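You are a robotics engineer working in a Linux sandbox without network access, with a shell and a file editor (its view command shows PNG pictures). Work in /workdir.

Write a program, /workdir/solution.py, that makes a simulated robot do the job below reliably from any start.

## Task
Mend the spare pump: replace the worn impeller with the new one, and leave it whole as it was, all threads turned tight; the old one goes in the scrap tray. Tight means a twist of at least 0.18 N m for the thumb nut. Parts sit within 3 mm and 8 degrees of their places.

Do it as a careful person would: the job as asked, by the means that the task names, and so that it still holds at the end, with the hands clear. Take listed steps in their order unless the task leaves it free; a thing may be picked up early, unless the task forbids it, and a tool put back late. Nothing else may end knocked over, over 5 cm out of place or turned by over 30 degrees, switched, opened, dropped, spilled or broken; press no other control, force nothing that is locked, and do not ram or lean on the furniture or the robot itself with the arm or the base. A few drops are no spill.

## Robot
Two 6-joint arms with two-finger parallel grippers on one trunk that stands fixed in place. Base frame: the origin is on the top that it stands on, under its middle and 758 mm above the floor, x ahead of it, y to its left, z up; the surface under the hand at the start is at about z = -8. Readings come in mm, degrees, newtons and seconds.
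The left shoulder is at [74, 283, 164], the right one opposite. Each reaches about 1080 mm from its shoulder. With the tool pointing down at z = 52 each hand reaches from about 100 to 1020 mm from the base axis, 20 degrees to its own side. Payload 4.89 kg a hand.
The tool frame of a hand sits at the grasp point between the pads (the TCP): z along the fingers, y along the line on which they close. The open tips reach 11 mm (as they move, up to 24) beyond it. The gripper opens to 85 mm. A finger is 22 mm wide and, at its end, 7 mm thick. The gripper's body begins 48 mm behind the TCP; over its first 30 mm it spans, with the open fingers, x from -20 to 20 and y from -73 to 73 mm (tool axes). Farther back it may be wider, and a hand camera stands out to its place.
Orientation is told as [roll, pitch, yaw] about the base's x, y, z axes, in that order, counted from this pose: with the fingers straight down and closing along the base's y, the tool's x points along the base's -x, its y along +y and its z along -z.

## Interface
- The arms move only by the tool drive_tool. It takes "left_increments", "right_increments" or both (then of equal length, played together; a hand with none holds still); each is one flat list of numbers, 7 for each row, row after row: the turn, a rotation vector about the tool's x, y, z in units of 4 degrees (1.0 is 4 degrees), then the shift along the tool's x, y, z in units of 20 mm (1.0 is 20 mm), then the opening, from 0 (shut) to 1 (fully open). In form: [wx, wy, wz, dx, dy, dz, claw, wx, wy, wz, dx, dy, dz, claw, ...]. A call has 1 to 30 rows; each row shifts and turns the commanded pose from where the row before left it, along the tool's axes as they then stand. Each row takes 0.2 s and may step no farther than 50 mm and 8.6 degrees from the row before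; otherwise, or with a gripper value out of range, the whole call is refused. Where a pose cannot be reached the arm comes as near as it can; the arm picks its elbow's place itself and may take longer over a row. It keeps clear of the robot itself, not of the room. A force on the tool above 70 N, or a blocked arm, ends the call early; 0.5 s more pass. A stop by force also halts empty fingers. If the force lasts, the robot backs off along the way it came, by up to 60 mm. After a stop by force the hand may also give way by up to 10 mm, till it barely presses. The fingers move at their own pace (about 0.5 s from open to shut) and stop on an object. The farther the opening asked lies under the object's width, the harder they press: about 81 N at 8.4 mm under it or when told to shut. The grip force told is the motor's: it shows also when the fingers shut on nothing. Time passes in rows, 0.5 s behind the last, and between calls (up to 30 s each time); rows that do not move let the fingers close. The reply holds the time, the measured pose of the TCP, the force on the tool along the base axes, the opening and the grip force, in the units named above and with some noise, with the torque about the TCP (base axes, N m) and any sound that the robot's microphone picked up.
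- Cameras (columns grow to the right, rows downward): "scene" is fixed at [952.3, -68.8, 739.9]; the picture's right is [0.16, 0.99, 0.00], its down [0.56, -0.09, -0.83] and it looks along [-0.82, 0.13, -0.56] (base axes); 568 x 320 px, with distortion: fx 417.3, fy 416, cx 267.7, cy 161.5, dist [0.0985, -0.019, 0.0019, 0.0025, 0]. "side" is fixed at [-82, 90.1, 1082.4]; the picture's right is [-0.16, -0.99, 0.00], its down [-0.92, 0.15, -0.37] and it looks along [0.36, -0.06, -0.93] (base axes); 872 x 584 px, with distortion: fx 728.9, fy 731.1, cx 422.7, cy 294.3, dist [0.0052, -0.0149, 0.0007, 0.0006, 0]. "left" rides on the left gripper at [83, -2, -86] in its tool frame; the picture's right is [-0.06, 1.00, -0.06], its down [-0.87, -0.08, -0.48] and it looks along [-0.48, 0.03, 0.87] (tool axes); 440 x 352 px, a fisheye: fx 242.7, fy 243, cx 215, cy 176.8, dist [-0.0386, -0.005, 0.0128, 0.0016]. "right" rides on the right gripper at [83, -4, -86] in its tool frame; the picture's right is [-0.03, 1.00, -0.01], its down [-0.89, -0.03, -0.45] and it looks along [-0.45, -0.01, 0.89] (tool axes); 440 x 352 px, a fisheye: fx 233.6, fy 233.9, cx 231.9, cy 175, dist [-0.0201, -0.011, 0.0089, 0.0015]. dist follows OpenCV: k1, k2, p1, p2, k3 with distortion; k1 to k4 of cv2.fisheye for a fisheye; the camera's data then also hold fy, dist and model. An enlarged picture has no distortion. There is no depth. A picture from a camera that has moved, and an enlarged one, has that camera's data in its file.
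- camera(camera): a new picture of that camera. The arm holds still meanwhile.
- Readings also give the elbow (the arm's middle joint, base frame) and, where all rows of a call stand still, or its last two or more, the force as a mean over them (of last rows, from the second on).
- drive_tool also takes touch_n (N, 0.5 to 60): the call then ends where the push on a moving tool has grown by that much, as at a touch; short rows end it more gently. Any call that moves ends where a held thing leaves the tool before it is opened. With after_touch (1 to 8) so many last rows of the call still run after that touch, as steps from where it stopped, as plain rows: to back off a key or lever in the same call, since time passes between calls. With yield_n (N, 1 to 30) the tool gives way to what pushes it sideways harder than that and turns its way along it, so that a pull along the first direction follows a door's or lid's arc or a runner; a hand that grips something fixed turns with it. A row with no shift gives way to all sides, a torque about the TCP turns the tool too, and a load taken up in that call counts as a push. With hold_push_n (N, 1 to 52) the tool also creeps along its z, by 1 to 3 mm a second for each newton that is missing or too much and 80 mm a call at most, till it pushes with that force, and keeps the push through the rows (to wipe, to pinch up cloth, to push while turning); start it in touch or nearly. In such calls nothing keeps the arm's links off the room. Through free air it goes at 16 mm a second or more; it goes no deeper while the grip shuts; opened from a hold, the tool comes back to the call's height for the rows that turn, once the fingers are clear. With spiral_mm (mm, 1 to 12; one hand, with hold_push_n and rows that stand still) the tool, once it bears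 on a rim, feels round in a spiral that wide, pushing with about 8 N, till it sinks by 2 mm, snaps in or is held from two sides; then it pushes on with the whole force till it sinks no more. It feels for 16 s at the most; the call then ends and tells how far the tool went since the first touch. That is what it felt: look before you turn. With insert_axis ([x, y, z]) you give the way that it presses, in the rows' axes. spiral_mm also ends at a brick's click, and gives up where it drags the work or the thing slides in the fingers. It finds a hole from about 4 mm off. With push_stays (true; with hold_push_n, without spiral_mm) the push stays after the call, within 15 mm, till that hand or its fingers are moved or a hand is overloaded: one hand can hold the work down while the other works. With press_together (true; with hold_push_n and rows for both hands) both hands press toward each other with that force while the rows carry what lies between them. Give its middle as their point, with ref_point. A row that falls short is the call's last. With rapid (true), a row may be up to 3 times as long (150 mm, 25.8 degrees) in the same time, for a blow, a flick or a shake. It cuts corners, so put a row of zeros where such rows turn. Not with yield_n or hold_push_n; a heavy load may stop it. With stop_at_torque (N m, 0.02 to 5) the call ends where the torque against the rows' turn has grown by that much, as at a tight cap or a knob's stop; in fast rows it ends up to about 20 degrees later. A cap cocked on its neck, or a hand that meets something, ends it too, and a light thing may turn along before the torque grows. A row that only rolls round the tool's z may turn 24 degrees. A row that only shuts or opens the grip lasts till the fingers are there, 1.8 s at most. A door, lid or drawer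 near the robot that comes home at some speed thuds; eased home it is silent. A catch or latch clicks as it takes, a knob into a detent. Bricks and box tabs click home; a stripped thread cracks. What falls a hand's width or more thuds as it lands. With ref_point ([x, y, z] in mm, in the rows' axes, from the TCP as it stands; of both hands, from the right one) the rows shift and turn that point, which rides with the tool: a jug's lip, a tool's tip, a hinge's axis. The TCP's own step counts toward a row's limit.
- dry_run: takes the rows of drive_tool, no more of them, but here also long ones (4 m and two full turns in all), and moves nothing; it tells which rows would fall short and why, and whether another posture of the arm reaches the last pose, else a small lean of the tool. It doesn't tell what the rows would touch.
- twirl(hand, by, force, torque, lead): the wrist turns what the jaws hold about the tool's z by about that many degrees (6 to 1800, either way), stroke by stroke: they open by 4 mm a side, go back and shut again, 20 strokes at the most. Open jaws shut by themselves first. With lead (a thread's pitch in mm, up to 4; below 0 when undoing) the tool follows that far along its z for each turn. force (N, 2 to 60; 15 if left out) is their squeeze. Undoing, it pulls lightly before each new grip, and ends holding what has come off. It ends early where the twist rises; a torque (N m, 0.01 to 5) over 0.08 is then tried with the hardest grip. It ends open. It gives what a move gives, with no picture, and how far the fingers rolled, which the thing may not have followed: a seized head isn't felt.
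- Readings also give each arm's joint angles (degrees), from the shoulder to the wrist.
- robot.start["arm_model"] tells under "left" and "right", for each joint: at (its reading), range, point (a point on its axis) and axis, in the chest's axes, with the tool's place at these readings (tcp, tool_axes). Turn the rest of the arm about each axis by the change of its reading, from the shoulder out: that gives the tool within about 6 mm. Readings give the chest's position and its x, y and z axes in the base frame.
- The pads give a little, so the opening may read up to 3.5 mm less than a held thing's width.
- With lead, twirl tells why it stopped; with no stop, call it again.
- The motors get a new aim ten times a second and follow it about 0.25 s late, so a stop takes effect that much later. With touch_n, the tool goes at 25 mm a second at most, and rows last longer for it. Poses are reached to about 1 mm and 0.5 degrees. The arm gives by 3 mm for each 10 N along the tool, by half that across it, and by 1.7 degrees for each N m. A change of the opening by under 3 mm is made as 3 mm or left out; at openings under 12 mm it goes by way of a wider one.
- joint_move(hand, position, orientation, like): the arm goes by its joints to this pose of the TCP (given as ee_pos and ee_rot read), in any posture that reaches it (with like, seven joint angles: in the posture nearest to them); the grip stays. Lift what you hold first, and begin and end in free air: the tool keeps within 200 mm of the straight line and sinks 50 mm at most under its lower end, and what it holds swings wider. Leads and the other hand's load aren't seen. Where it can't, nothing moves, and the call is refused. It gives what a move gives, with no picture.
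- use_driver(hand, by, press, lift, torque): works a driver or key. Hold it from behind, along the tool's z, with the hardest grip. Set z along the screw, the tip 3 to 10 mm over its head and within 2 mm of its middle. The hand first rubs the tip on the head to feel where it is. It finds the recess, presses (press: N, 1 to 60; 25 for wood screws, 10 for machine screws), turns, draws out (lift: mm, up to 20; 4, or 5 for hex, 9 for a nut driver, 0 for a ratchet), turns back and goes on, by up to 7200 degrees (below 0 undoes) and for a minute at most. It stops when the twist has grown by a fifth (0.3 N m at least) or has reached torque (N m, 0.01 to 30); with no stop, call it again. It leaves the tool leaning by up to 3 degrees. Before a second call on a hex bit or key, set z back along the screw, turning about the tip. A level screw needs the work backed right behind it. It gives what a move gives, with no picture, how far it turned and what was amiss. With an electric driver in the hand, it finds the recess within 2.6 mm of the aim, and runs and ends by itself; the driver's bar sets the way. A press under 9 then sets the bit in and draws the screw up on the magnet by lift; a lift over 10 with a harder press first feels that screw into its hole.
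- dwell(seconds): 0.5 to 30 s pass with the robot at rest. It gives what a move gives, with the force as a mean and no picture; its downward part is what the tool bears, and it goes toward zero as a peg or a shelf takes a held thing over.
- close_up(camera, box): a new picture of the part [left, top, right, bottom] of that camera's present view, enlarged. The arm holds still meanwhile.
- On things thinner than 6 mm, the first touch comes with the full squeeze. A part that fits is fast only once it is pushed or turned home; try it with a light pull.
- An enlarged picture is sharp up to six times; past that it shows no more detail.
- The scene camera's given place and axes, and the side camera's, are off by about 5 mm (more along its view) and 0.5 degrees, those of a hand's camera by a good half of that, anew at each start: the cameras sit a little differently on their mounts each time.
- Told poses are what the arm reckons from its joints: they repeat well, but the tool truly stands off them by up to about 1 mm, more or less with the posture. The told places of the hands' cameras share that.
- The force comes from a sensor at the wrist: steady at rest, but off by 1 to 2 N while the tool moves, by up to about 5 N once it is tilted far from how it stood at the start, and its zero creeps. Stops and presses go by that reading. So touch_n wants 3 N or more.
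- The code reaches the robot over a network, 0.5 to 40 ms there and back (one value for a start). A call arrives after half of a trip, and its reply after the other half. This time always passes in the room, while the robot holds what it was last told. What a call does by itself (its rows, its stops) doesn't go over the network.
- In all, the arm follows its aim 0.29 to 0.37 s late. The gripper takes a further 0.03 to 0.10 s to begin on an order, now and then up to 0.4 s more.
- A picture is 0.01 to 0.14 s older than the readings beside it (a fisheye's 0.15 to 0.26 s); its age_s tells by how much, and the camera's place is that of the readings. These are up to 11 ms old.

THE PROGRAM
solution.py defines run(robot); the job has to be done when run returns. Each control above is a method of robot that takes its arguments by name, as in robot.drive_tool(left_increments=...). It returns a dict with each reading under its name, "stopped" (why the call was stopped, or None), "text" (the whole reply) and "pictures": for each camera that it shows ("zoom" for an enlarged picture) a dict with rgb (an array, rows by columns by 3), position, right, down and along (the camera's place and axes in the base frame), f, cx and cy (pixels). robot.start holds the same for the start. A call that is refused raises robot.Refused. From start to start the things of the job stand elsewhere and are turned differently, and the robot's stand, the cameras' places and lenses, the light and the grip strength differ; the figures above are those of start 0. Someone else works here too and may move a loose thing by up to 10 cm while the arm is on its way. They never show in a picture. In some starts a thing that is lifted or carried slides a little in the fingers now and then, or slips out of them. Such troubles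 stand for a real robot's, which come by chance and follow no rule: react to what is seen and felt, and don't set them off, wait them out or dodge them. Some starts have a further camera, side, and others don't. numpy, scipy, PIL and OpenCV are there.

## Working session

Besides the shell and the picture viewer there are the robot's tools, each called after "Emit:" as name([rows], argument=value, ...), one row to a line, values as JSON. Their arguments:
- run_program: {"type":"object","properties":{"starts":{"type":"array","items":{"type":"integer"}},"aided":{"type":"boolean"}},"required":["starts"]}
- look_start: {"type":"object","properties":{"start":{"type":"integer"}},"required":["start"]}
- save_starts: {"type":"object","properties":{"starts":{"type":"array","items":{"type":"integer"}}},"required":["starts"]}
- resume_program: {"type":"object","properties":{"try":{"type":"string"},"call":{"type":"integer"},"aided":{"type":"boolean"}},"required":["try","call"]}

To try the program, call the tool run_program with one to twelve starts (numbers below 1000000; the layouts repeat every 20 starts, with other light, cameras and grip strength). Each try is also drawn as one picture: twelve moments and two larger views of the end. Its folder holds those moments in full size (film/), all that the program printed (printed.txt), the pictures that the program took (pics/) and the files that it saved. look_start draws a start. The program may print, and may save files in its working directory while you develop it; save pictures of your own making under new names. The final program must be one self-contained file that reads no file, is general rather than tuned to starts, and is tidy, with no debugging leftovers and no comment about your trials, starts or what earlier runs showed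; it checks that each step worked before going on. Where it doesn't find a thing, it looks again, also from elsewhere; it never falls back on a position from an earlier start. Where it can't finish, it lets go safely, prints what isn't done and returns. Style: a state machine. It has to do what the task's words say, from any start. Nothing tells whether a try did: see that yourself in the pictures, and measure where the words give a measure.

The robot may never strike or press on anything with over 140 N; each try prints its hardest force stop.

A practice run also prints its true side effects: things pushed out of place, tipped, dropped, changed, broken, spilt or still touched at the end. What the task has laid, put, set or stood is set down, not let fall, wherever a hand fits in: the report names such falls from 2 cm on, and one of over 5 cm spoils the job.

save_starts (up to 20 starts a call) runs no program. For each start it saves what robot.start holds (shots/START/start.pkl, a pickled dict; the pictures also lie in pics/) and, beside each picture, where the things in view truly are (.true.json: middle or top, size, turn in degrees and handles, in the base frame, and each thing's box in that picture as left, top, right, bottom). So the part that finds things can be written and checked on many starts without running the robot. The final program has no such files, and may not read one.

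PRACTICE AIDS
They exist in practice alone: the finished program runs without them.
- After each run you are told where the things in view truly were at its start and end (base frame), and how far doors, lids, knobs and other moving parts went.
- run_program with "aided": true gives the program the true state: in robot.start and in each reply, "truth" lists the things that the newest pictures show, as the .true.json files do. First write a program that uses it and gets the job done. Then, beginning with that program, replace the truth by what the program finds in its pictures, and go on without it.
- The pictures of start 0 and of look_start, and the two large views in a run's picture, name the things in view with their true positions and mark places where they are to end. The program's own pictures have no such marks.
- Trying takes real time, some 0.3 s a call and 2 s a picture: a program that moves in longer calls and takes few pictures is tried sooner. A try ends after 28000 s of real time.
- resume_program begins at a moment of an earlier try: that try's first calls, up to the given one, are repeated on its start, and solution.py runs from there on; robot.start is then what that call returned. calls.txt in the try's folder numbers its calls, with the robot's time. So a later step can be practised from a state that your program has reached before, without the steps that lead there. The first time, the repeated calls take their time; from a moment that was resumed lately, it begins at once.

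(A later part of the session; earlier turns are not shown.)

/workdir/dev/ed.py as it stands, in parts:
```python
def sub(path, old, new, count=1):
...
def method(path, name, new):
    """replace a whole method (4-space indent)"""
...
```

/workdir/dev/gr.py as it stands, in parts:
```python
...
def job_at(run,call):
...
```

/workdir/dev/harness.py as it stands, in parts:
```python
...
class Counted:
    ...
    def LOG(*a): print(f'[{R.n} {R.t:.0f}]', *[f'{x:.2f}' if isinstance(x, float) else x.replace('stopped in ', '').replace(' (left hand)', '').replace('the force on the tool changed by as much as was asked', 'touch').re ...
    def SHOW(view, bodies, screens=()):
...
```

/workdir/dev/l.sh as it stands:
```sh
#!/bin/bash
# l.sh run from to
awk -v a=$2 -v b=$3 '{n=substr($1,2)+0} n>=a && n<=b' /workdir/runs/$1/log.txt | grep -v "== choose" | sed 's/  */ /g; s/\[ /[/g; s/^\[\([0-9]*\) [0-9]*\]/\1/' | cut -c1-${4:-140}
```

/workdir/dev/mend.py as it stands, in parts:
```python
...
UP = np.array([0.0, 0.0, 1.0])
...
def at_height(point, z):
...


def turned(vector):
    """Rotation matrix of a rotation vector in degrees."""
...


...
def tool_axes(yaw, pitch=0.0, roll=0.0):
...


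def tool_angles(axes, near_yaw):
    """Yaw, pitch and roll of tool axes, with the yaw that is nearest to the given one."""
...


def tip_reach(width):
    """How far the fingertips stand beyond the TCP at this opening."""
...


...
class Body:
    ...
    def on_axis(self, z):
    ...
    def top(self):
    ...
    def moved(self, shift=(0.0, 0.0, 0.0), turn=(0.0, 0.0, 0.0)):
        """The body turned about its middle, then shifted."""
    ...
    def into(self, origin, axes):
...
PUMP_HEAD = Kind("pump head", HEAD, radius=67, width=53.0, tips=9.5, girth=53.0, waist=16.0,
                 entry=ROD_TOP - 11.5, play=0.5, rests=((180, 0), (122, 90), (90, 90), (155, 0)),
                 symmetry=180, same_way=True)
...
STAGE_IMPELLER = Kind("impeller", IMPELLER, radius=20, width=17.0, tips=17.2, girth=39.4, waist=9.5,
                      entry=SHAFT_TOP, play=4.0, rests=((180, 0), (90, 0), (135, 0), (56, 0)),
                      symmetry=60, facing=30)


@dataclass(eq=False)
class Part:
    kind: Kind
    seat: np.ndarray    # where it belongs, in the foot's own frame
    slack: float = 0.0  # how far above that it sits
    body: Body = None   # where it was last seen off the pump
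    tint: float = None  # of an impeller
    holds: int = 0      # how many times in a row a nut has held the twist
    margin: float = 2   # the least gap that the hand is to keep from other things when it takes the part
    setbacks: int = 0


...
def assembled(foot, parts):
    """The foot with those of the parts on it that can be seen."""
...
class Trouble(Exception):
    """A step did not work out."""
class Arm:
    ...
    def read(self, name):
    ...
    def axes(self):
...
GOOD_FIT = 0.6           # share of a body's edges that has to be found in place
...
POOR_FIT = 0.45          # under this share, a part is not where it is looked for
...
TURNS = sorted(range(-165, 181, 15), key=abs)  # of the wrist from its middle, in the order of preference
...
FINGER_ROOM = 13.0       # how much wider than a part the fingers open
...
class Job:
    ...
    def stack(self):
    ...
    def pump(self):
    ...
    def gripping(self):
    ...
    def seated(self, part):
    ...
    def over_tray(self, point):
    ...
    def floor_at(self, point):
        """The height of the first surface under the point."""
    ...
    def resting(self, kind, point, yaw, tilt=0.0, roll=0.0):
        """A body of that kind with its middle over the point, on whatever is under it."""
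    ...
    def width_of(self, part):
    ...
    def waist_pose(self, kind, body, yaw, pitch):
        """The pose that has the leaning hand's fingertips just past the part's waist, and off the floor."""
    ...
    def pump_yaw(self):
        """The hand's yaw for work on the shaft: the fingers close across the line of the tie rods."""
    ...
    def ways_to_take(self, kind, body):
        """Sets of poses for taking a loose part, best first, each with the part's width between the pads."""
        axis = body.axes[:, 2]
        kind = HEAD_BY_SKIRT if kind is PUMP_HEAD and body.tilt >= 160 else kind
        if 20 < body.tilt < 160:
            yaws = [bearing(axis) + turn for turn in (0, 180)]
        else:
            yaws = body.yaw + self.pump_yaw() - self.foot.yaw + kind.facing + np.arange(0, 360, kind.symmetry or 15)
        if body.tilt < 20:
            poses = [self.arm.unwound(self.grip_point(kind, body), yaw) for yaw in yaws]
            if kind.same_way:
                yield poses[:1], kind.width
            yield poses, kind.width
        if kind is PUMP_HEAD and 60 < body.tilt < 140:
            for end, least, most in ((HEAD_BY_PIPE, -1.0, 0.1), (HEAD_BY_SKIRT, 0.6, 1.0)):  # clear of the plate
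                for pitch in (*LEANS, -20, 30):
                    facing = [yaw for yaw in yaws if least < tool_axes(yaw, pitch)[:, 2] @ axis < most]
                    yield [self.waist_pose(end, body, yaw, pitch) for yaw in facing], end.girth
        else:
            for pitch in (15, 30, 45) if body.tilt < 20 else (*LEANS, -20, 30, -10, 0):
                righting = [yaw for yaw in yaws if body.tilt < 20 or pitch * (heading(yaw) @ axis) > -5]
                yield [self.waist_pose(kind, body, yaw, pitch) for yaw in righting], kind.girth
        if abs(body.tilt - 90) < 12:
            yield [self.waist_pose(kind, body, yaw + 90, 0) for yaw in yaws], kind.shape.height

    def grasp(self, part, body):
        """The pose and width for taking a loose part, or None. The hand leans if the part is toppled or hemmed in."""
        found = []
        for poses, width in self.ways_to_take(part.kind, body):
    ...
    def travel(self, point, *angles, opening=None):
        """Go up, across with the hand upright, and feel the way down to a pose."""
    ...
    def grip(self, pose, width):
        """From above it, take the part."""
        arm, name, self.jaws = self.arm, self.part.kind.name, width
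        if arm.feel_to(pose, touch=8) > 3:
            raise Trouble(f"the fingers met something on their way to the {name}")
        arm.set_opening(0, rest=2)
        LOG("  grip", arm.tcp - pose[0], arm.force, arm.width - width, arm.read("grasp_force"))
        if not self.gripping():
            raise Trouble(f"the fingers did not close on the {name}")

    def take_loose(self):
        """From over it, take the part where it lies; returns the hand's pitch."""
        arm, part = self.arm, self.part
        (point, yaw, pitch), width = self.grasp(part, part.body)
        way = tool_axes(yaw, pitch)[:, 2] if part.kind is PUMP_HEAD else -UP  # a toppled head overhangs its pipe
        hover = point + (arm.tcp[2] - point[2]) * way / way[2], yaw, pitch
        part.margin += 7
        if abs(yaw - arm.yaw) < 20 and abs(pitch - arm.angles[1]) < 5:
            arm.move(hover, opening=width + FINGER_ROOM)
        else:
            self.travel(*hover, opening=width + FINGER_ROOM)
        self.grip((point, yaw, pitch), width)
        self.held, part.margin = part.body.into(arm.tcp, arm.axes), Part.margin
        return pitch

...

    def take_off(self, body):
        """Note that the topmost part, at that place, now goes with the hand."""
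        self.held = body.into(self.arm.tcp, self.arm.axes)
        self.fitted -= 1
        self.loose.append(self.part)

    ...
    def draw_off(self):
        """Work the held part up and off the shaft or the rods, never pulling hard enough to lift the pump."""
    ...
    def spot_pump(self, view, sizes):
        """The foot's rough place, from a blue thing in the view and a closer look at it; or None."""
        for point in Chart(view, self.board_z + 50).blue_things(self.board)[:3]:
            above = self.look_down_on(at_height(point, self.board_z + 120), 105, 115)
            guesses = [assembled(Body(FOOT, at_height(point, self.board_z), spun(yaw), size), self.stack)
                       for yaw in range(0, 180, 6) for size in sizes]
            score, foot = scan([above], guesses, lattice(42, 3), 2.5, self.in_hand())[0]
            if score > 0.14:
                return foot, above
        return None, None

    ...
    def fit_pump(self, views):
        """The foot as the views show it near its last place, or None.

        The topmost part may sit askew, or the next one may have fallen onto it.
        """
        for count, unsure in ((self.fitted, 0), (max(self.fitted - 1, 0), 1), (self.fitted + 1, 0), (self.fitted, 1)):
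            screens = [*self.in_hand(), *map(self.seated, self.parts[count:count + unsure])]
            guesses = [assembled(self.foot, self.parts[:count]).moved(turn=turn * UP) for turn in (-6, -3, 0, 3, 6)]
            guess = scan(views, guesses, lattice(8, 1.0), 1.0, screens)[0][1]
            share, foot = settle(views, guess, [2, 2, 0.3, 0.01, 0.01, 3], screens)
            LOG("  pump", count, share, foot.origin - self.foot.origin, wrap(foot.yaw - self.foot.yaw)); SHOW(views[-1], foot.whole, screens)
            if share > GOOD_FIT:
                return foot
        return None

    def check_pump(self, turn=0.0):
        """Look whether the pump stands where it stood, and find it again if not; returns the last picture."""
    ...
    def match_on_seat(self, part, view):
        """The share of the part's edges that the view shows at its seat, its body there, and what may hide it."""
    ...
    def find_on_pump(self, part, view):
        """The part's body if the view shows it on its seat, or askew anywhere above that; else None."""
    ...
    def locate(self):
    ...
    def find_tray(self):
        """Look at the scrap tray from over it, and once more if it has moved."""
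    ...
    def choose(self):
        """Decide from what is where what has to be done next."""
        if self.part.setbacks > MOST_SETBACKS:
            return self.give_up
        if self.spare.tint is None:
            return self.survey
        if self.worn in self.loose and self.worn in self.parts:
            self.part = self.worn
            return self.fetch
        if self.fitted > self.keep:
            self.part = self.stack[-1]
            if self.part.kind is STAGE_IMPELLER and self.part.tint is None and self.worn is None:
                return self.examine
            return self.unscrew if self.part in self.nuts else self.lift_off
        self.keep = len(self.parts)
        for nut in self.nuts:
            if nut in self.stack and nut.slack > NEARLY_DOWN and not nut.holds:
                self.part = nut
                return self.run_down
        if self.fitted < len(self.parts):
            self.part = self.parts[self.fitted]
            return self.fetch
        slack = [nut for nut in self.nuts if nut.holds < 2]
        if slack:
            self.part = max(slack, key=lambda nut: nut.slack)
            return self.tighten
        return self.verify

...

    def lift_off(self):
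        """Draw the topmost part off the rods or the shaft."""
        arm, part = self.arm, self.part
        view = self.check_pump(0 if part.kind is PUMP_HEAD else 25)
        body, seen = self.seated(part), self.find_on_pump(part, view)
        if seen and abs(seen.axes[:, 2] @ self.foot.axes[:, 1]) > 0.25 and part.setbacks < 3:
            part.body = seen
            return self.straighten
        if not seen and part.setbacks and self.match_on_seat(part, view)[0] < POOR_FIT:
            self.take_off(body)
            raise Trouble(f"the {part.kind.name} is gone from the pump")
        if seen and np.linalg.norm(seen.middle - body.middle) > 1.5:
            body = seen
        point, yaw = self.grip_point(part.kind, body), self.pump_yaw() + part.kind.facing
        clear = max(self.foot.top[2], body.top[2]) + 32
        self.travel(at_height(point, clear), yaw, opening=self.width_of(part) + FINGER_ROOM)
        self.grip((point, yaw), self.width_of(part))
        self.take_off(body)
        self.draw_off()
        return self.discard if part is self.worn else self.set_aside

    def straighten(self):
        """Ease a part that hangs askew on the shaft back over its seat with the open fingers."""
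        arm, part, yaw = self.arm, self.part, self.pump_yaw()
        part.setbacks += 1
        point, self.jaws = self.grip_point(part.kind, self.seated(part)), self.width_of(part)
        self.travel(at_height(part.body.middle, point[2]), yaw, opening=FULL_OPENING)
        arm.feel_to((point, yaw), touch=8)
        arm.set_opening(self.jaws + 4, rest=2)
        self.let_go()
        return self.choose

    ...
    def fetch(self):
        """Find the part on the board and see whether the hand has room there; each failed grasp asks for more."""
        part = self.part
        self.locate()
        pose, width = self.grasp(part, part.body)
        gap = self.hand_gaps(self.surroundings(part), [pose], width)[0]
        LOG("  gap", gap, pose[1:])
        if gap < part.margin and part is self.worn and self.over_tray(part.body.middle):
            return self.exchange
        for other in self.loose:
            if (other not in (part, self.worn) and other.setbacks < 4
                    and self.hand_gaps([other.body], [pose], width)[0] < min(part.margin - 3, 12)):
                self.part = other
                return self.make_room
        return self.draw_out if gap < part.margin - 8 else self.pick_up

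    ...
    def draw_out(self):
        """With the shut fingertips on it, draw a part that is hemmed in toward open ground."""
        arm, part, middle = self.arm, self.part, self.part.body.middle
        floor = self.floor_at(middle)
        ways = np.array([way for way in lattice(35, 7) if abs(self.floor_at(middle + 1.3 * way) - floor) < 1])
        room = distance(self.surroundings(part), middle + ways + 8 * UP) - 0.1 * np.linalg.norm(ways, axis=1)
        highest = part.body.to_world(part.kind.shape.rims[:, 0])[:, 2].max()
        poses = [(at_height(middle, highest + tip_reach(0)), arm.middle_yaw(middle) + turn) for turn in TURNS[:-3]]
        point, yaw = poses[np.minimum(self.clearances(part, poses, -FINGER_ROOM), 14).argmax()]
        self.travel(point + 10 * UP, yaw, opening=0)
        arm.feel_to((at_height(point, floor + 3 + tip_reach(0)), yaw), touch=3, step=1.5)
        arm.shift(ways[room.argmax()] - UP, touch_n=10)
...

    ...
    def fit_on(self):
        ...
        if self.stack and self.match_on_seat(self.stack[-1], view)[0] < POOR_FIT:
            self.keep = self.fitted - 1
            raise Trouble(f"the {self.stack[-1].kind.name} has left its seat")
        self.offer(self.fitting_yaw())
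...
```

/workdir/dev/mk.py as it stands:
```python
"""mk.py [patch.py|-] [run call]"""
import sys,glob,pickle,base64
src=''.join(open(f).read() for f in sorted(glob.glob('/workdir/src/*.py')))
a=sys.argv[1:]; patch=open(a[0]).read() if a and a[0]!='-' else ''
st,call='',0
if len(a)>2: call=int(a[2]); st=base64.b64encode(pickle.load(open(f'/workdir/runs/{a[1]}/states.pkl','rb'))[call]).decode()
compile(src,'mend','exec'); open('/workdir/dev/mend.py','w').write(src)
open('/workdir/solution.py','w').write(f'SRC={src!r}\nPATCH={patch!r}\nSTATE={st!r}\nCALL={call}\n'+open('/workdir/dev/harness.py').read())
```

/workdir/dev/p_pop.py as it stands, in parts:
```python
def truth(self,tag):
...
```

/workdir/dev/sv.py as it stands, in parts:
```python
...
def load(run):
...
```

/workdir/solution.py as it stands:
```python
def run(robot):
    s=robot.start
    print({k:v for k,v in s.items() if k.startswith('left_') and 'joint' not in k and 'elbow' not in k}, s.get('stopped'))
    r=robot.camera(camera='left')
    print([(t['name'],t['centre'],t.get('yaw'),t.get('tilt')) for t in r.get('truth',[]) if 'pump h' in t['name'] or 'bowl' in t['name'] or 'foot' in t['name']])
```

```bash
cd /workdir && grep -h "  grip " runs/0[234]*/log.txt | awk '{print $(NF-1)}' | sort -g | awk '{a[NR]=$1} END{print NR; for(i=1;i<=25;i++) printf "%s ",a[i]; print ""; for(i=NR-25;i<=NR;i++) printf "%s ",a[i]; print ""}'; cat dev/p_drop.py; cat > /tmp/e2.py <<'E'
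import sys
sys.path.insert(0,'/workdir/dev')
from ed import *
F='f_job'
method(F,'straighten','')
sub(F,'''        if seen and abs(seen.axes[:, 2] @ self.foot.axes[:, 1]) > 0.25 and part.setbacks < 3:
            part.body = seen
            return self.straighten
        if not seen and part.setbacks and self.match_on_seat(part, view)[0] < POOR_FIT:
            self.take_off(body)
            raise Trouble(f"the {part.kind.name} is gone from the pump")
''','''        if seen and seen.tilt > 20:
            self.unseat(seen)
            self.take_loose()
            return self.set_aside
        if not seen and part.setbacks and self.match_on_seat(part, view)[0] < POOR_FIT:
            self.unseat(self.resting(part.kind, at_height(body.origin, self.board_z), body.yaw))
            raise Trouble(f"the {part.kind.name} is gone from the pump")
''')
method(F,'take_off','''
    def unseat(self, body):
        """Note that the topmost part, at that place, no longer belongs to the pump."""
        self.part.body = body
        self.fitted -= 1
        self.loose.append(self.part)

    def take_off(self, body):
        """Note that the topmost part, at that place, now goes with the hand."""
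        self.unseat(body)
        self.held = body.into(self.arm.tcp, self.arm.axes)
''')
sub(F,'''        for count, unsure in ((self.fitted, 0), (max''','''        best = (POOR_FIT, self.foot)
        for count, unsure in ((self.fitted, 0), (max''')
sub(F,'''guesses = [assembled(self.foot, self.parts[:count]).moved''','''guesses = [assembled(best[1], self.parts[:count]).moved''')
sub(F,'''            if share > GOOD_FIT:
                return foot
''','''            if share > GOOD_FIT:
                return foot
            best = max(best, (share, foot), key=first)
''')
sub(F,'''        if gap < part.margin and part is self.worn and self.over_tray(part.body.middle):
            return self.exchange
''','''        if gap < 0 and part is self.worn and self.over_tray(part.body.middle):
            return self.exchange if part.drawn else self.draw_out
''')
sub(F,'''        self.locate()
        return self.pick_up
''','''        part.body, part.margin = part.body.moved(at_height(arm.tcp - point, 0)), Part.margin
        return self.choose
''')
sub(F,'''        floor = self.floor_at(middle)
''','''        part.setbacks, part.drawn, floor = part.setbacks + 1, True, self.floor_at(middle)
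''')
sub(F,'''        self.held, part.margin = part.body.into(arm.tcp, arm.axes), Part.margin
''','''        self.held, part.margin, part.drawn = part.body.into(arm.tcp, arm.axes), Part.margin, False
''')
sub('c_parts','''    setbacks: int = 0
''','''    drawn: bool = False  # whether it has been drawn along the ground since it was last held
    setbacks: int = 0
''')
E
python3 /tmp/e2.py && python3 dev/mk.py - 041_start209 273
```

```text
1903
-52.06 -51.99 -51.00 -50.50 -41.23 -41.23 -24.53 -24.53 -17.54 -16.95 -16.67 -5.22 -1.44 -1.29 -1.10 -0.93 -0.93 -0.89 -0.89 -0.89 -0.87 -0.87 -0.87 -0.87 -0.85 
0.67 0.67 0.68 0.69 0.69 0.69 0.69 0.71 0.71 0.74 0.76 0.76 0.76 0.76 0.79 0.79 0.80 0.80 0.80 0.93 0.94 0.94 0.94 2.31 2.51 2.79 
# open the fingers at random moments of a carry, to exercise the recovery
import random
RATE=1/22.0; pass
_init=Job.__init__; _drive=Arm.drive; G={}
def init(self,robot):
    _init(self,robot); G['job']=self; G['rng']=random.Random(str(robot.start['left_ee_pos'])+str(robot.start['left_contact_force'])); G['left']=G['rng'].expovariate(RATE); G['n']=0; G['had']={}
Job.__init__=init
def drive(self,rows,**o):
    job=G['job']
    free=job.held is not None and self is job.arm and (o.get('rapid') or o.get('touch_n') in (12,6)) and G['n']<8 and G['had'].get(job.part,0)<1
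    if free:
        cost=[max(.2,np.linalg.norm(r[3:6])*20/25) if 'touch_n' in o else .2 for r in rows]; cost[0]+=1.0
        for k,c in enumerate(cost):
            G['left']-=c
            if G['left']<0:
                G['left']=G['rng'].expovariate(RATE); G['n']+=1; G['had'][job.part]=1
                w=(job.jaws+6)/85; b=job.in_hand()[0]
                _drive(self,rows[:k]+[[*r[:6],w] for r in ([[0]*7]*2 if k==0 else rows[k:k+3])],**o)
                _drive(self,[[0,0,0,0,0,0,w]]*2+[[0]*7]*2)
                T=self.robot.camera(camera='scene').get('truth',[]); LOG('DROP',job.part.kind.name,job.in_hand()[0].origin.round(),'off pump',round(apart(self.tcp,job.foot.origin)))
                self.reply=dict(self.reply,stopped='the held thing left the tool'); return self.reply['stopped']
    return _drive(self,rows,**o)
Arm.drive=drive
_fl=Job.find_lost
def find_lost(self):
    try: return _fl(self)
    except Trouble as t:
        if 'not to be found' in str(t) or 'does not look' in str(t): self.part.setbacks+=12
        raise
Job.find_lost=find_lost
print=lambda *a: None if ':' in a[0] and not a[0].startswith('Not') else __import__('builtins').print(*a)
```

Emit:
resume_program(try="041_start209", call=275, aided=true)

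```text
start 209: the program ran to its end; ended at 1049 s after 201 calls; force stops 0; side effects: none; picture: runs/045_start209/film.png
truly, at the start (base frame, mm): spare pump foot middle [319.0, -28.0, 73.0], turned -78.0 degrees; impeller middle [252.0, 221.0, 19.0], turned -84.0 degrees; stage bowl middle [319.0, -28.0, 67.0], turned -78.0 degrees; stage bowl middle [319.0, -28.0, 94.0], turned -78.0 degrees; pump head middle [319.0, -28.0, 128.0], turned -78.0 degrees; thumb nut middle [308.0, 21.0, 135.0], turned -78.0 degrees; thumb nut middle [329.0, -77.0, 135.0], turned -78.0 degrees; scrap top [288.0, -260.0, 10.0], turned 94.0 degrees; spare pump leaflet middle [618.0, -238.0, 127.0], turned -85.0 degrees; pump parts board middle [318.0, 49.0, 2.0], turned -86.0 degrees; scrap tray middle [288.0, -260.0, 19.0], turned 94.0 degrees
truly, at the end (base frame, mm): spare pump foot middle [320.0, -34.0, 73.0], turned -78.0 degrees; stage bowl middle [319.0, -33.0, 67.0], turned -78.0 degrees; impeller middle [319.0, -34.0, 94.0], turned -78.0 degrees; stage bowl middle [333.0, -39.0, 103.0], turned -58.0 degrees; pump head middle [348.0, 220.0, 29.0], turned -12.0 degrees; thumb nut middle [319.0, 111.0, 14.0], turned -99.0 degrees; thumb nut middle [399.0, -159.0, 14.0], turned -157.0 degrees; worn impeller middle [289.0, -264.0, 23.0], turned -91.0 degrees; scrap top [289.0, -262.0, 10.0], turned 94.0 degrees; pump parts board middle [318.0, 48.0, 2.0], turned -86.0 degrees
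fit_on: the stage bowl has left its seat
lift_off: the fingers met something on their way to the stage bowl
lift_off: the fingers met something on their way to the stage bowl
find_lost: the pump is not to be found
find_lost: the pump is not to be found
find_lost: the pump is not to be found
find_lost: the pump is not to be found
find_lost: the pump is not to be found
find_lost: the pump is not to be found
find_lost: the pump is not to be found
lift_off: the fingers met something on their way to the stage bowl
find_lost: the pump is not to be found
find_lost: the pump is not to be found
find_lost: the pump is not to be found
Not done: the pump is not whole; the thumb nuts are not tight
END ok 474
```

```bash
cd /workdir && dev/l.sh 045_start209 280 325 150; python3 dev/tl.py 045_start209 "spare pump foot" 1.5 2 | cut -c1-500; python3 dev/gr.py 045_start209 295; python3 - <<'E'
import sys
sys.path.insert(0,'/workdir/dev')
from gr import *
S=pickle.load(open('runs/045_start209/states.pkl','rb'))
for k in sorted(S)[:14]:
    j,n,name=job_at('045_start209',k)
    if name=='recover' and j.part.body is not None: print(k,name,j.arm.tcp,j.arm.angles,j.arm.force,j.arm.read('torque'),j.arm.width,j.grasp(j.part,j.part.body))
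E
```

```text
281 in hand 0.93 [0.28 -0.09 -0.07] 0.15 0.15 slid 0.93 [0.07 -0.16 0.21] 0.57 w 0.17
283 put [348.38 220.71 6.29] 0.00 0.37 [-12.2 -0.2 0. ]
284 == lift_off stage bowl
286 pump 4 0.48 [0.12 -0.15 -0.07] 0.18
286 pump 3 0.57 [0.46 -0.28 -0.14] -0.01
286 pump 5 0.38 [0.58 -0.31 -0.16] -0.08
286 pump 4 0.82 [0.71 -0.31 -0.16] -0.08
286 on pump 0.29 [-0.14 0.05 -0.01] 0.00
286 askew 0.87 [5.73 -2.28 11.38] 32.08
288 TROUBLE the fingers met something on their way to the stage bowl
288 == recover stage bowl
290 == find_lost stage bowl
292 pump 3 0.48 [0.22 0.37 -0.05] 0.11
292 pump 2 0.58 [-0.09 0.49 -0.12] 0.31
292 pump 4 0.44 [0.07 0.44 -0.2 ] 0.23
292 pump 3 0.62 [0.3 0.35 -0.17] 0.08
292 on pump 0.24 [-0.29 0.43 -0.02] 0.00
292 askew 0.91 [5.46 -1.45 11.87] 32.08
292 == lift_off stage bowl
294 pump 4 0.45 [0.07 0.5 -0.06] 0.15
294 pump 3 0.61 [0.37 0.41 -0.08] 0.01
294 on pump 0.26 [-0.27 0.39 -0.02] 0.00
294 askew 0.87 [5.39 -1.41 11.96] 32.18
296 TROUBLE the fingers met something on their way to the stage bowl
296 == recover stage bowl
298 == find_lost stage bowl
300 pump 3 0.50 [1.15 -1.83 -0.06] 0.67
300 pump 2 0.56 [1.07 -1.81 -0.13] 0.70
300 pump 4 0.46 [1.13 -1.8 -0.24] 0.70
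300 pump 3 0.54 [1.47 -1.94 -0.19] 0.54
312 TROUBLE the pump is not to be found
312 == recover stage bowl
314 == find_lost stage bowl
316 pump 3 0.50 [1.19 -1.95 -0.05] 0.55
316 pump 2 0.55 [1.1 -1.9 -0.12] 0.62
316 pump 4 0.46 [1.11 -1.9 -0.22] 0.61
316 pump 3 0.55 [1.52 -2.04 -0.19] 0.43
274 fit_on 319,-29,73 t0 y-78 | 297 recover 319,-31,73 t0 y-78 | 425 recover 320,-34,73 t0 y-78
045_start209 292 lift_off stage bowl [332.39 -34.21 103.81] 32 axis -18 margin 9 foot [318.38 -29.29   6.29] tray [ 288.75 -262.45    6.29]
   pitch 49 yaw -18 gap -13.6 [(-14, 130), (1, 33)]
   pitch 30 yaw -18 gap -15.1 [(-15, 130), (0, 33)]
   pitch -10 yaw -198 gap -16.9 [(-17, 130), (-1, 33)]
   pitch 0 yaw -18 gap -12.5 [(-12, 130), (-1, 33)]
275 recover [ 335.6 -110.1  217.3] [-77.8   0.1   0.3] [ 0.04 -0.25 -2.39] [0.02, 0.02, -0.03] 55.4 ((array([368.31, 211.17,  35.59]), np.float64(-13.16965000773519), 0.0), np.float64(55.22793770801859))
288 recover [331.8 -34.6 155.7] [-17.6   0.1  -0.1] [-0.1  1.1  1.1] [0.03, 0.04, -0.05] 67.3 ((array([331.19, -33.83, 111.68]), -17.75306884210964, 0), np.float64(53.66488286722561))
296 recover [330.3 -32.3 117.3] [-18.8   0.   -0.3] [-0.1  1.7  1.1] [0.01, 0.03, -0.04] 67.3 ((array([330.85, -33.05, 112.25]), -18.427956537234422, 0), np.float64(53.66488286722561))
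312 recover [400.2   0.2 429.8] [-0.1  0.1 -0.2] [ 0.34  0.14 -0.48] [0.07, 0.04, -0.03] 85.3 ((array([330.85, -33.05, 112.25]), -18.427956537234422, 0), np.float64(53.66488286722561))
328 recover [400.5   0.1 429.1] [-0.1  0.  -0.3] [ 0.17  0.15 -0.26] [0.06, -0.02, -0.03] 85.3 ((array([330.85, -33.05, 112.25]), -18.427956537234422, 0), np.float64(53.66488286722561))
344 recover [400.3   0.2 429.5] [0.1 0.  0.1] [ 0.25  0.04 -0.34] [0.11, 0.0, -0.03] 85.3 ((array([330.85, -33.05, 112.25]), -18.427956537234422, 0), np.float64(53.66488286722561))
```

```bash
cd /workdir && cat > /tmp/e3.py <<'E'
import sys
sys.path.insert(0,'/workdir/dev')
from ed import *
F='f_job'
method(F,'lift_off','''
    def lift_off(self):
        """Draw the topmost part off the rods or the shaft. The hand leans with one that hangs askew."""
        part, width = self.part, self.width_of(self.part)
        view = self.check_pump(0 if part.kind is PUMP_HEAD else 25)
        body, seen = self.seated(part), self.find_on_pump(part, view)
        if not seen and part.setbacks and self.match_on_seat(part, view)[0] < POOR_FIT:
            self.unseat(self.resting(part.kind, at_height(body.origin, self.board_z), body.yaw))
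            raise Trouble(f"the {part.kind.name} is gone from the pump")
        if seen and np.linalg.norm(seen.middle - body.middle) > 1.5:
            body = seen
        lean, yaw = body.axes[:, 2] if body.tilt > 10 else UP, self.pump_yaw() + part.kind.facing
        point = body.on_axis(part.kind.tips) + tip_reach(width) * lean
        angles = tool_angles(turned(np.degrees(np.cross(UP, lean))) @ tool_axes(yaw), yaw)
        rise = max(self.foot.top[2], body.top[2]) + 32 - point[2]
        self.travel(point + rise / lean[2] * lean, *angles, opening=width + FINGER_ROOM)
        self.grip((point, *angles), width)
        self.take_off(body)
        self.draw_off()
        return self.discard if part is self.worn else self.set_aside
''')
sub(F,'''        The topmost part may sit askew, or the next one may have fallen onto it.
        """
        best = (POOR_FIT, self.foot)
        for count, unsure in ((self.fitted, 0), (max(self.fitted - 1, 0), 1), (self.fitted + 1, 0), (self.fitted, 1)):
''','''        The topmost part may sit askew, or the next one may have fallen onto it; at last the foot alone has to do.
        """
        fitted, best = self.fitted, (POOR_FIT, self.foot)
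        for count, unsure in ((fitted, 0), (max(fitted - 1, 0), 1), (fitted + 1, 0), (fitted, 1), (0, len(self.parts))):
''')
sub(F,'''        if not self.gripping():
            raise Trouble(f"the fingers did not close on the {name}")''','''        if not self.gripping() or arm.width > width + 1.8:
            raise Trouble(f"the fingers did not close on the {name}")''')
sub(F,'''            if score > 0.14:''','''            LOG("  spot", score, foot.origin, foot.yaw); SHOW(above, foot.whole)
            if score > 0.14:''')
E
grep -B3 -A3 " grip .* 2\.[35]1 " runs/0[234]*/log.txt | cut -c1-170; python3 /tmp/e3.py && python3 dev/mk.py - 041_start209 273
```

```text
runs/039_start140/log.txt-[258 630]   pump 0 0.66 [ 0.1  -0.08 -0.09] 0.13
runs/039_start140/log.txt-[258 630]   on pump 0.36 [-0.14 -0.5  -0.02] 0.09
runs/039_start140/log.txt-[258 630]   askew 0.75 [ 0.15 -0.06 60.15] 6.93
runs/039_start140/log.txt:[262 638]   grip [-0.1  -0.06  0.41] [1.18 0.48 1.24] 2.51 69.70
runs/039_start140/log.txt-[263 642] == set_aside impeller
runs/039_start140/log.txt-[266 650]   in hand 0.66 [-0.94  0.34  0.06] 4.02 1.84 slid 0.67 [-0.64 -0.43 -0.13] 2.35 w 2.21
runs/039_start140/log.txt-[268 655]   put [ 165.17 -113.07   -0.21] -1.17 3.70 [-64.6  -5.9  -0.2]
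--
runs/039_start159/log.txt-[246 601]   pump 0 0.64 [-0.22 -0.06 -0.17] -0.03
runs/039_start159/log.txt-[246 601]   on pump 0.28 [-0.5   0.17 -0.01] 0.16
runs/039_start159/log.txt-[246 601]   askew 0.80 [-0.26 -0.33 51.79] 6.26
runs/039_start159/log.txt:[250 611]   grip [-0.28  0.24  0.59] [ 1.15 -0.79  1.56] 2.31 44.50
runs/039_start159/log.txt-[251 614] == set_aside impeller
runs/039_start159/log.txt-[254 622]   in hand 0.65 [-0.8  -0.53 -0.05] 2.42 -0.16 slid 0.71 [ 0.06 -0.05 -1.23] 1.62 w 2.31
runs/039_start159/log.txt-[256 627]   put [259.69  10.96   2.09] -1.22 1.93 [-47.1  -5.7   0.2]
```

Emit:
resume_program(try="041_start209", call=275, aided=true)

```text
start 209: the program ran to its end; ended at 1247 s after 262 calls; force stops 0; side effects: none; picture: runs/046_start209/film.png
truly, at the start (base frame, mm): spare pump foot middle [319.0, -28.0, 73.0], turned -78.0 degrees; impeller middle [252.0, 221.0, 19.0], turned -84.0 degrees; stage bowl middle [319.0, -28.0, 67.0], turned -78.0 degrees; stage bowl middle [319.0, -28.0, 94.0], turned -78.0 degrees; pump head middle [319.0, -28.0, 128.0], turned -78.0 degrees; thumb nut middle [308.0, 21.0, 135.0], turned -78.0 degrees; thumb nut middle [329.0, -77.0, 135.0], turned -78.0 degrees; scrap top [288.0, -260.0, 10.0], turned 94.0 degrees; spare pump leaflet middle [618.0, -238.0, 127.0], turned -85.0 degrees; pump parts board middle [318.0, 49.0, 2.0], turned -86.0 degrees; scrap tray middle [288.0, -260.0, 19.0], turned 94.0 degrees
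truly, at the end (base frame, mm): spare pump foot middle [318.0, -29.0, 73.0], turned -78.0 degrees; stage bowl middle [317.0, -29.0, 67.0], turned -78.0 degrees; impeller middle [318.0, -29.0, 94.0], turned -78.0 degrees; stage bowl middle [317.0, -29.0, 94.0], turned -56.0 degrees; pump head middle [317.0, -29.0, 128.0], turned -78.0 degrees; thumb nut middle [308.0, 20.0, 135.0], turned 170.0 degrees; thumb nut middle [328.0, -78.0, 135.0], turned 161.0 degrees; worn impeller middle [289.0, -264.0, 23.0], turned -91.0 degrees; scrap top [289.0, -261.0, 10.0], turned 94.0 degrees; pump parts board middle [318.0, 48.0, 2.0], turned -86.0 degrees
fit_on: the stage bowl has left its seat
END ok 535
```

```bash
cd /workdir && cat dev/p_pop.py | head -20; cat > /tmp/e4.py <<'E'
import sys
sys.path.insert(0,'/workdir/dev')
from ed import *
F='f_job'
sub(F,' or arm.width > width + 1.8','')
sub(F,'''            self.keep = self.fitted - 1
            raise Trouble(f"the {self.stack[-1].kind.name} has left''','''            self.keep = max(self.fitted - 2, 0)
            raise Trouble(f"the {self.stack[-1].kind.name} has left''')
E
python3 /tmp/e4.py && python3 dev/mk.py - 041_start209 273; python3 - <<'E'
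# every time a seated impeller's true height changed while the program was busy with another part
import pickle,glob,os,numpy as np
for f in sorted(glob.glob('/workdir/runs/0[34]*/truth.pkl')):
    T=pickle.load(open(f,'rb')); 
    if not T: continue
    ns=sorted(T); out=[]
    for n in ns:
        foot=[t for t in T[n] if 'foot' in t['name']]; bowls=[t for t in T[n] if 'bowl' in t['name']]
        head=[t for t in T[n] if 'head' in t['name']]
        for t in T[n]:
            if 'impeller' in t['name'] and foot and head and np.hypot(*np.subtract(t['centre'],foot[0]['centre'])[:2])<3 and head[0]['centre'][2]<135 and np.hypot(*np.subtract(head[0]['centre'],foot[0]['centre'])[:2])<3:
                d=[t['centre'][2]-b['centre'][2] for b in bowls if abs(t['centre'][2]-b['centre'][2])<10]
                if d: out.append(d[0])
    if out: print(f.split('/')[-2][:3]+f.split('/')[-2][9:],sorted(set(out)),end='; ')
E
```

```text
def truth(self,tag):
    T=self.arm.robot.camera(camera='left')['truth']
    T=T['things'] if isinstance(T,dict) and 'things' in T else T
    LOG(tag,[(t['name'][-4:],t['centre'],t['tilt']) for t in T if t['name'] in ('pump head','spare pump foot') or 'nut' in t['name'] and t['centre'][2]>60])
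_drive=Arm.drive
def drive(self,rows,**o):
    r=_drive(self,rows,**o)
    class J: arm=self
    truth(J,np.r_[self.tcp,self.force]); return r
Arm.drive=drive
Job.lift_off=lambda self: None
03069 [-3.0]; 03147 [-3.0]; 03469 [-4.0, -3.0]; 035100 [-3.0]; 035101 [-3.0]; 035102 [-4.0, -3.0]; 035103 [-3.0]; 035104 [-3.0]; 035105 [-4.0]; 035106 [-3.0]; 035107 [-3.0]; 035109 [-3.0]; 035110 [-3.0]; 035111 [-3.0]; 036101 [-3.0]; 036108 [-3.0]; 036112 [-3.0]; 036113 [-3.0]; 036114 [-3.0]; 036115 [-4.0, -3.0]; 036116 [-3.0]; 036117 [-3.0]; 036118 [-3.0]; 036119 [-3.0]; 036120 [-3.0]; 036123 [-3.0]; 038113 [-3.0]; 039140 [-4.0, -3.0]; 039141 [-4.0, -3.0]; 039143 [-3.0]; 039145 [-4.0, -3.0]; 039150 [-4.0, -3.0]; 039151 [-3.0]; 039153 [-3.0]; 039156 [-3.0]; 039157 [-3.0]; 039159 [-3.0, -2.0]; 043209 [-3.0]; 046209 [-1.0, 0.0]; 
```

Emit:
resume_program(try="041_start209", call=275, aided=true)

```text
start 209: the program ran to its end; ended at 1346 s after 301 calls; force stops 0; side effects: none; picture: runs/047_start209/film.png
truly, at the start (base frame, mm): spare pump foot middle [319.0, -28.0, 73.0], turned -78.0 degrees; impeller middle [252.0, 221.0, 19.0], turned -84.0 degrees; stage bowl middle [319.0, -28.0, 67.0], turned -78.0 degrees; stage bowl middle [319.0, -28.0, 94.0], turned -78.0 degrees; pump head middle [319.0, -28.0, 128.0], turned -78.0 degrees; thumb nut middle [308.0, 21.0, 135.0], turned -78.0 degrees; thumb nut middle [329.0, -77.0, 135.0], turned -78.0 degrees; scrap top [288.0, -260.0, 10.0], turned 94.0 degrees; spare pump leaflet middle [618.0, -238.0, 127.0], turned -85.0 degrees; pump parts board middle [318.0, 49.0, 2.0], turned -86.0 degrees; scrap tray middle [288.0, -260.0, 19.0], turned 94.0 degrees
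truly, at the end (base frame, mm): spare pump foot middle [319.0, -29.0, 73.0], turned -77.0 degrees; stage bowl middle [318.0, -29.0, 67.0], turned -77.0 degrees; impeller middle [318.0, -29.0, 91.0], turned 163.0 degrees; stage bowl middle [318.0, -28.0, 94.0], turned -55.0 degrees; pump head middle [317.0, -29.0, 128.0], turned -78.0 degrees; thumb nut middle [307.0, 19.0, 135.0], turned 172.0 degrees; thumb nut middle [329.0, -78.0, 135.0], turned 149.0 degrees; worn impeller middle [289.0, -265.0, 23.0], turned -91.0 degrees; scrap top [289.0, -262.0, 10.0], turned 94.0 degrees; pump parts board middle [319.0, 47.0, 2.0], turned -86.0 degrees
fit_on: the stage bowl has left its seat
pick_up: the fingers did not close on the impeller
END ok 574
```

```bash
cd /workdir && n=$(grep "did not close" runs/047_start209/log.txt | head -1 | tr -d '[' | cut -d' ' -f1); dev/l.sh 047_start209 $((n-4)) $((n)) 120; python3 dev/tl.py 047_start209 impeller 4 15 $((n-8)) $((n+8)) | cut -c1-400; python3 dev/mk.py - 039_start147 $(grep "== fetch impeller" runs/039_start147/log.txt | tr -d '[' | awk '$1>239{print $1; exit}') && tail -c +1 solution.py | grep "^CALL"
```

```text
318 rusty False 0.41
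318 recognise 0.77 [238.36 131.11 19.82] 115.33 0.00 []
318 gap 50.00 (np.float64(-34.667523135941636), 0.0)
318 == pick_up impeller
321 grip [0.24 -0.11 -0.6 ] [0.08 -0.2 0.02] -17.71 39.60
321 TROUBLE the fingers did not close on the impeller
321 == recover impeller
313 set_aside 239,132,30 t1 y-65 | 314 set_aside 238,131,19 t0 y-64 | 320 pick_up 245,202,19 t0 y-65 | 326 find_lost 318,-29,64 t0 y-80
CALL=264
```

Emit:
resume_program(try="039_start147", call=264, aided=true)

```text
start 147: the program ran to its end; ended at 1286 s after 277 calls; force stops 0; side effects: none; picture: runs/048_start147/film.png
truly, at the start (base frame, mm): spare pump foot middle [276.0, -142.0, 68.0], turned -95.0 degrees; impeller middle [273.0, 144.0, 17.0], turned -77.0 degrees; stage bowl middle [275.0, -142.0, 62.0], turned -95.0 degrees; stage bowl middle [275.0, -142.0, 89.0], turned -95.0 degrees; pump head middle [275.0, -142.0, 121.0], turned -95.0 degrees; thumb nut middle [279.0, -92.0, 129.0], turned -83.0 degrees; thumb nut middle [271.0, -192.0, 127.0], turned -95.0 degrees; scrap top [203.0, -313.0, 8.0], turned -175.0 degrees; spare pump leaflet middle [512.0, -241.0, 124.0], turned -97.0 degrees; pump parts board middle [260.0, -21.0, 0.0], turned -93.0 degrees
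truly, at the end (base frame, mm): spare pump foot middle [276.0, -143.0, 68.0], turned -95.0 degrees; impeller middle [276.0, -143.0, 59.0], turned -153.0 degrees; stage bowl middle [275.0, -143.0, 62.0], turned -96.0 degrees; stage bowl middle [275.0, -144.0, 89.0], turned -95.0 degrees; pump head middle [276.0, -144.0, 121.0], turned -96.0 degrees; thumb nut middle [280.0, -93.0, 128.0], turned 94.0 degrees; thumb nut middle [271.0, -193.0, 128.0], turned 2.0 degrees; worn impeller middle [203.0, -315.0, 20.0], turned -99.0 degrees; scrap top [203.0, -313.0, 8.0], turned -175.0 degrees; pump parts board middle [261.0, -22.0, 0.0], turned -93.0 degrees
END ok 541
```

```bash
cd /workdir && dev/l.sh 048_start147 264 330 110 | grep "==\|gap" | tr '\n' ';' | sed 's/np.float64//g' | cut -c1-900; cat > dev/p_short.py <<'E'
# stop once the worn impeller is in the tray, or a nut has taken the thread
Job.exchange=lambda self: self.retreat
Job.run_down=lambda self: self.retreat
E
python3 dev/mk.py dev/p_short.py 039_start148 409
```

```text
264 == fetch impeller;267 gap -8.85 (38.84161628794588, -10);267 == make_room stage bowl;273 == set_aside stage bowl;279 == fetch impeller;282 gap 19.84 (39.94022559543189, -10);282 == pick_up impeller;285 == set_aside impeller;291 == fetch impeller;294 gap 27.06 ((44.487827301565545), 0.0);294 == pick_up impeller;298 == fit_on impeller;309 == fetch stage bowl;312 gap 39.93 ((-37.72625466165728), 0.0);312 == pick_up stage bowl;315 == fit_on stage bowl;326 == fetch pump head;329 gap 167.98 ((-8.069752614978391), 0.0);329 == pick_up pump head;
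```

Emit:
resume_program(try="039_start148", call=409, aided=true)

```text
start 148: the program ran to its end; ended at 1446 s after 48 calls; force stops 0; side effects: wp nut0 was dropped, not set down; picture: runs/049_start148/film.png
truly, at the start (base frame, mm): spare pump foot middle [347.0, 30.0, 67.0], turned -111.0 degrees; impeller middle [222.0, 211.0, 14.0], turned 19.0 degrees; stage bowl middle [346.0, 30.0, 61.0], turned -111.0 degrees; stage bowl middle [346.0, 30.0, 89.0], turned -111.0 degrees; pump head middle [346.0, 30.0, 122.0], turned -111.0 degrees; thumb nut middle [364.0, 76.0, 129.0], turned -111.0 degrees; thumb nut middle [329.0, -16.0, 129.0], turned -111.0 degrees; scrap top [330.0, -297.0, 5.0], turned -170.0 degrees; spare pump leaflet middle [582.0, -168.0, 121.0], turned -84.0 degrees; preserve jar middle [587.0, 298.0, 50.0], turned 22.0 degrees; scrap tray middle [330.0, -297.0, 14.0], turned -170.0 degrees; starch bottle middle [493.0, 497.0, 109.0], turned -92.0 degrees
truly, at the end (base frame, mm): spare pump foot middle [346.0, 30.0, 67.0], turned -111.0 degrees; impeller middle [222.0, 211.0, 14.0], turned 19.0 degrees; stage bowl middle [270.0, -206.0, 18.0], turned -87.0 degrees; impeller middle [236.0, 40.0, 14.0], turned -76.0 degrees; stage bowl middle [336.0, 190.0, 18.0], turned -18.0 degrees; pump head middle [366.0, -159.0, 23.0], turned -36.0 degrees; thumb nut middle [256.0, 108.0, 9.0], turned -140.0 degrees; thumb nut middle [288.0, -91.0, 9.0], turned -30.0 degrees; worn impeller middle [321.0, -295.0, 18.0], turned -117.0 degrees; scrap top [347.0, -303.0, 5.0], turned -170.0 degrees; pump parts board middle [313.0, 12.0, -3.0], turned -80.0 degrees
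pick_up: the fingers met something on their way to the impeller
pick_up: the fingers met something on their way to the impeller
Not done: the worn impeller is not in the scrap tray; the new impeller is not fitted; the pump is not whole; the thumb nuts are not tight
END ok 457
```

```bash
cd /workdir && dev/l.sh 049_start148 409 460 120 | grep -v "pump [0-9]\|on pump\|askew\|rusty\|search\|recognise 0.[0-4]" | sed 's/np.float64//g'; python3 dev/tl.py 049_start148 "scrap tray" 2 4 | cut -c1-500; python3 dev/tl.py 049_start148 "worn impeller" 2 10 | cut -c1-600; python3 dev/sv.py 3 330 049_start148 412 $(grep " gap" runs/049_start148/log.txt | tr -d '[' | awk 'NR>1{print $1}' | head -2)
```

```text
409 == fetch impeller
412 recognise 0.66 [300.87 -288.07 18.6 ] 60.26 180.00 []
412 gap -4.52 ((-89.73592606019467), 0)
412 == draw_out impeller
416 drawn [28. -14. 0.] [28.63 -13.93 -0.34] [-0.6 -0.4 3.2]
417 == fetch impeller
420 recognise 0.65 [321.23 -297.63 18.6 ] -121.76 180.00 []
420 gap 1.88 ((-31.764901402376722), -20)
420 == pick_up impeller
422 TROUBLE the fingers met something on their way to the impeller
422 == recover impeller
425 == find_lost impeller
430 recognise 0.75 [321.85 -297.27 18.7 ] 63.31 180.00 []
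433 recognise 0.68 [321.22 -296.74 18.6 ] 65.87 180.00 []
433 == fetch impeller
436 recognise 0.69 [321.42 -296.59 18.67] -121.00 180.00 []
436 gap 4.01 ((-30.998778326903732), -10)
436 == pick_up impeller
439 TROUBLE the fingers met something on their way to the impeller
439 == recover impeller
442 == find_lost impeller
452 recognise 0.77 [321. -295.54 18.69] 63.70 180.00 []
455 recognise 0.68 [320.98 -295.23 18.53] 61.27 180.00 []
455 == give_up impeller
456 == retreat impeller
410 fetch 327,-296,14 t0 y-169 | 416 draw_out 347,-306,14 t0 y-169 | 440 recover 347,-303,14 t0 y-170
410 fetch 301,-288,18 t180 y-117 | 416 draw_out 322,-298,18 t180 y-117 | 440 recover 321,-295,18 t180 y-117
```

View /workdir/pics/v.png

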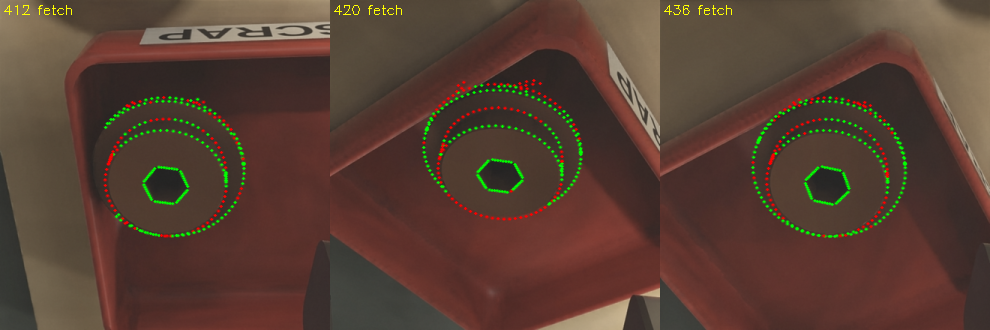

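```bash
cd /workdir && cat > /tmp/e5.py <<'E'
import sys
sys.path.insert(0,'/workdir/dev')
from ed import *
F='f_job'
sub(F,'''        if gap < 0 and part is self.worn and self.over_tray(part.body.middle):
            return self.exchange if part.drawn else self.draw_out
''','''        if self.over_tray(part.body.middle):
            return self.exchange if part is self.worn and gap < part.margin - 3 else self.pick_up
''')
sub(F,'''        part = self.part
        self.locate()
        pose, width''','''        part = self.part
        if self.over_tray(part.body.middle):
            self.find_tray()
        self.locate()
        pose, width''')
sub(F,'''        part.setbacks, part.drawn, floor = part.setbacks + 1, True, self.floor_at(middle)
''','''        part.setbacks += 1
        floor = self.floor_at(middle)
''')
sub(F,'self.held, part.margin, part.drawn = part.body.into(arm.tcp, arm.axes), Part.margin, False','self.held, part.margin = part.body.into(arm.tcp, arm.axes), Part.margin')
sub('c_parts','''    drawn: bool = False  # whether it has been drawn along the ground since it was last held
''','')
sub('c_parts','''                      symmetry=60, facing=30)
''','''                      symmetry=60, facing=30)
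IMPELLER_BY_BASE = replace(STAGE_IMPELLER, girth=30.0, waist=0.0)      # when it lies upside down and hemmed in
''')
sub(F,'''            yield [self.waist_pose(kind, body, yaw + 90, 0) for yaw in yaws], kind.shape.height
''','''            yield [self.waist_pose(kind, body, yaw + 90, 0) for yaw in yaws], kind.shape.height
        if kind is STAGE_IMPELLER and body.tilt >= 160:
            yaws = self.pump_yaw() + np.array(TURNS)
            yield [self.waist_pose(IMPELLER_BY_BASE, body, yaw, 0) for yaw in yaws], IMPELLER_BY_BASE.girth
''')
E
python3 /tmp/e5.py; echo "MOST_SETBACKS=20" >> dev/p_short.py; python3 dev/mk.py dev/p_short.py 039_start148 409; python3 dev/gr.py 039_start148 409 039_start148 248
```

```text
039_start148 409 fetch impeller [ 300.98 -287.85   18.56] 180 axis 152 margin 2 foot [346.04  29.4    1.49] tray [ 330.04 -298.72    1.49]
   pitch -33 yaw -88 gap -7.0 [(-7, 27), (8, 130)]
   pitch 49 yaw 32 gap -11.0 [(-10, 27), (8, 33)]
   pitch -20 yaw -88 gap -5.9 [(-6, 27), (30, 33)]
   pitch 30 yaw 92 gap -6.7 [(-7, 27), (16, 130)]
   pitch -10 yaw 92 gap -5.0 [(-5, 27), (48, 33)]
   pitch 0 yaw -88 gap -5.0 [(-5, 27), (48, 33)]
   pitch 0 yaw -171 gap -2.9 [(-3, 27), (31, 33)]
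039_start148 248 recover impeller [ 323.05 -191.29   14.47] 180 axis 170 margin 9 foot [346.04  29.4    1.49] tray [ 330.36 -307.48    0.  ]
   pitch -33 yaw -124 gap -3.9 [(-4, 33), (1, 44)]
   pitch 49 yaw 56 gap -8.2 [(-8, 44), (-3, 33)]
   pitch -20 yaw -124 gap -4.1 [(-4, 33), (8, 44)]
   pitch 30 yaw 56 gap -4.0 [(-4, 33), (3, 44)]
   pitch -10 yaw -124 gap -4.1 [(-4, 33), (10, 44)]
   pitch 0 yaw 56 gap -3.9 [(-4, 33), (10, 44)]
   pitch 0 yaw 39 gap 3.7 [(4, 33), (6, 44)]
```

Emit:
resume_program(try="039_start148", call=409, aided=true)

```text
start 148: the program ran to its end; ended at 1282 s after 6 calls; force stops 0; side effects: wp nut0 was dropped, not set down; picture: runs/050_start148/film.png
truly, at the start (base frame, mm): spare pump foot middle [347.0, 30.0, 67.0], turned -111.0 degrees; impeller middle [222.0, 211.0, 14.0], turned 19.0 degrees; stage bowl middle [346.0, 30.0, 61.0], turned -111.0 degrees; stage bowl middle [346.0, 30.0, 89.0], turned -111.0 degrees; pump head middle [346.0, 30.0, 122.0], turned -111.0 degrees; thumb nut middle [364.0, 76.0, 129.0], turned -111.0 degrees; thumb nut middle [329.0, -16.0, 129.0], turned -111.0 degrees; scrap top [330.0, -297.0, 5.0], turned -170.0 degrees; spare pump leaflet middle [582.0, -168.0, 121.0], turned -84.0 degrees; preserve jar middle [587.0, 298.0, 50.0], turned 22.0 degrees; scrap tray middle [330.0, -297.0, 14.0], turned -170.0 degrees; starch bottle middle [493.0, 497.0, 109.0], turned -92.0 degrees
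truly, at the end (base frame, mm): spare pump foot middle [346.0, 30.0, 67.0], turned -111.0 degrees; impeller middle [222.0, 211.0, 14.0], turned 19.0 degrees; stage bowl middle [270.0, -206.0, 18.0], turned -87.0 degrees; impeller middle [236.0, 40.0, 14.0], turned -76.0 degrees; stage bowl middle [336.0, 190.0, 18.0], turned -18.0 degrees; pump head middle [366.0, -159.0, 23.0], turned -36.0 degrees; thumb nut middle [256.0, 108.0, 9.0], turned -140.0 degrees; thumb nut middle [288.0, -91.0, 9.0], turned -30.0 degrees; worn impeller middle [301.0, -288.0, 18.0], turned -117.0 degrees; scrap top [327.0, -296.0, 5.0], turned -169.0 degrees; pump parts board middle [313.0, 12.0, -3.0], turned -80.0 degrees
END ok 415
```

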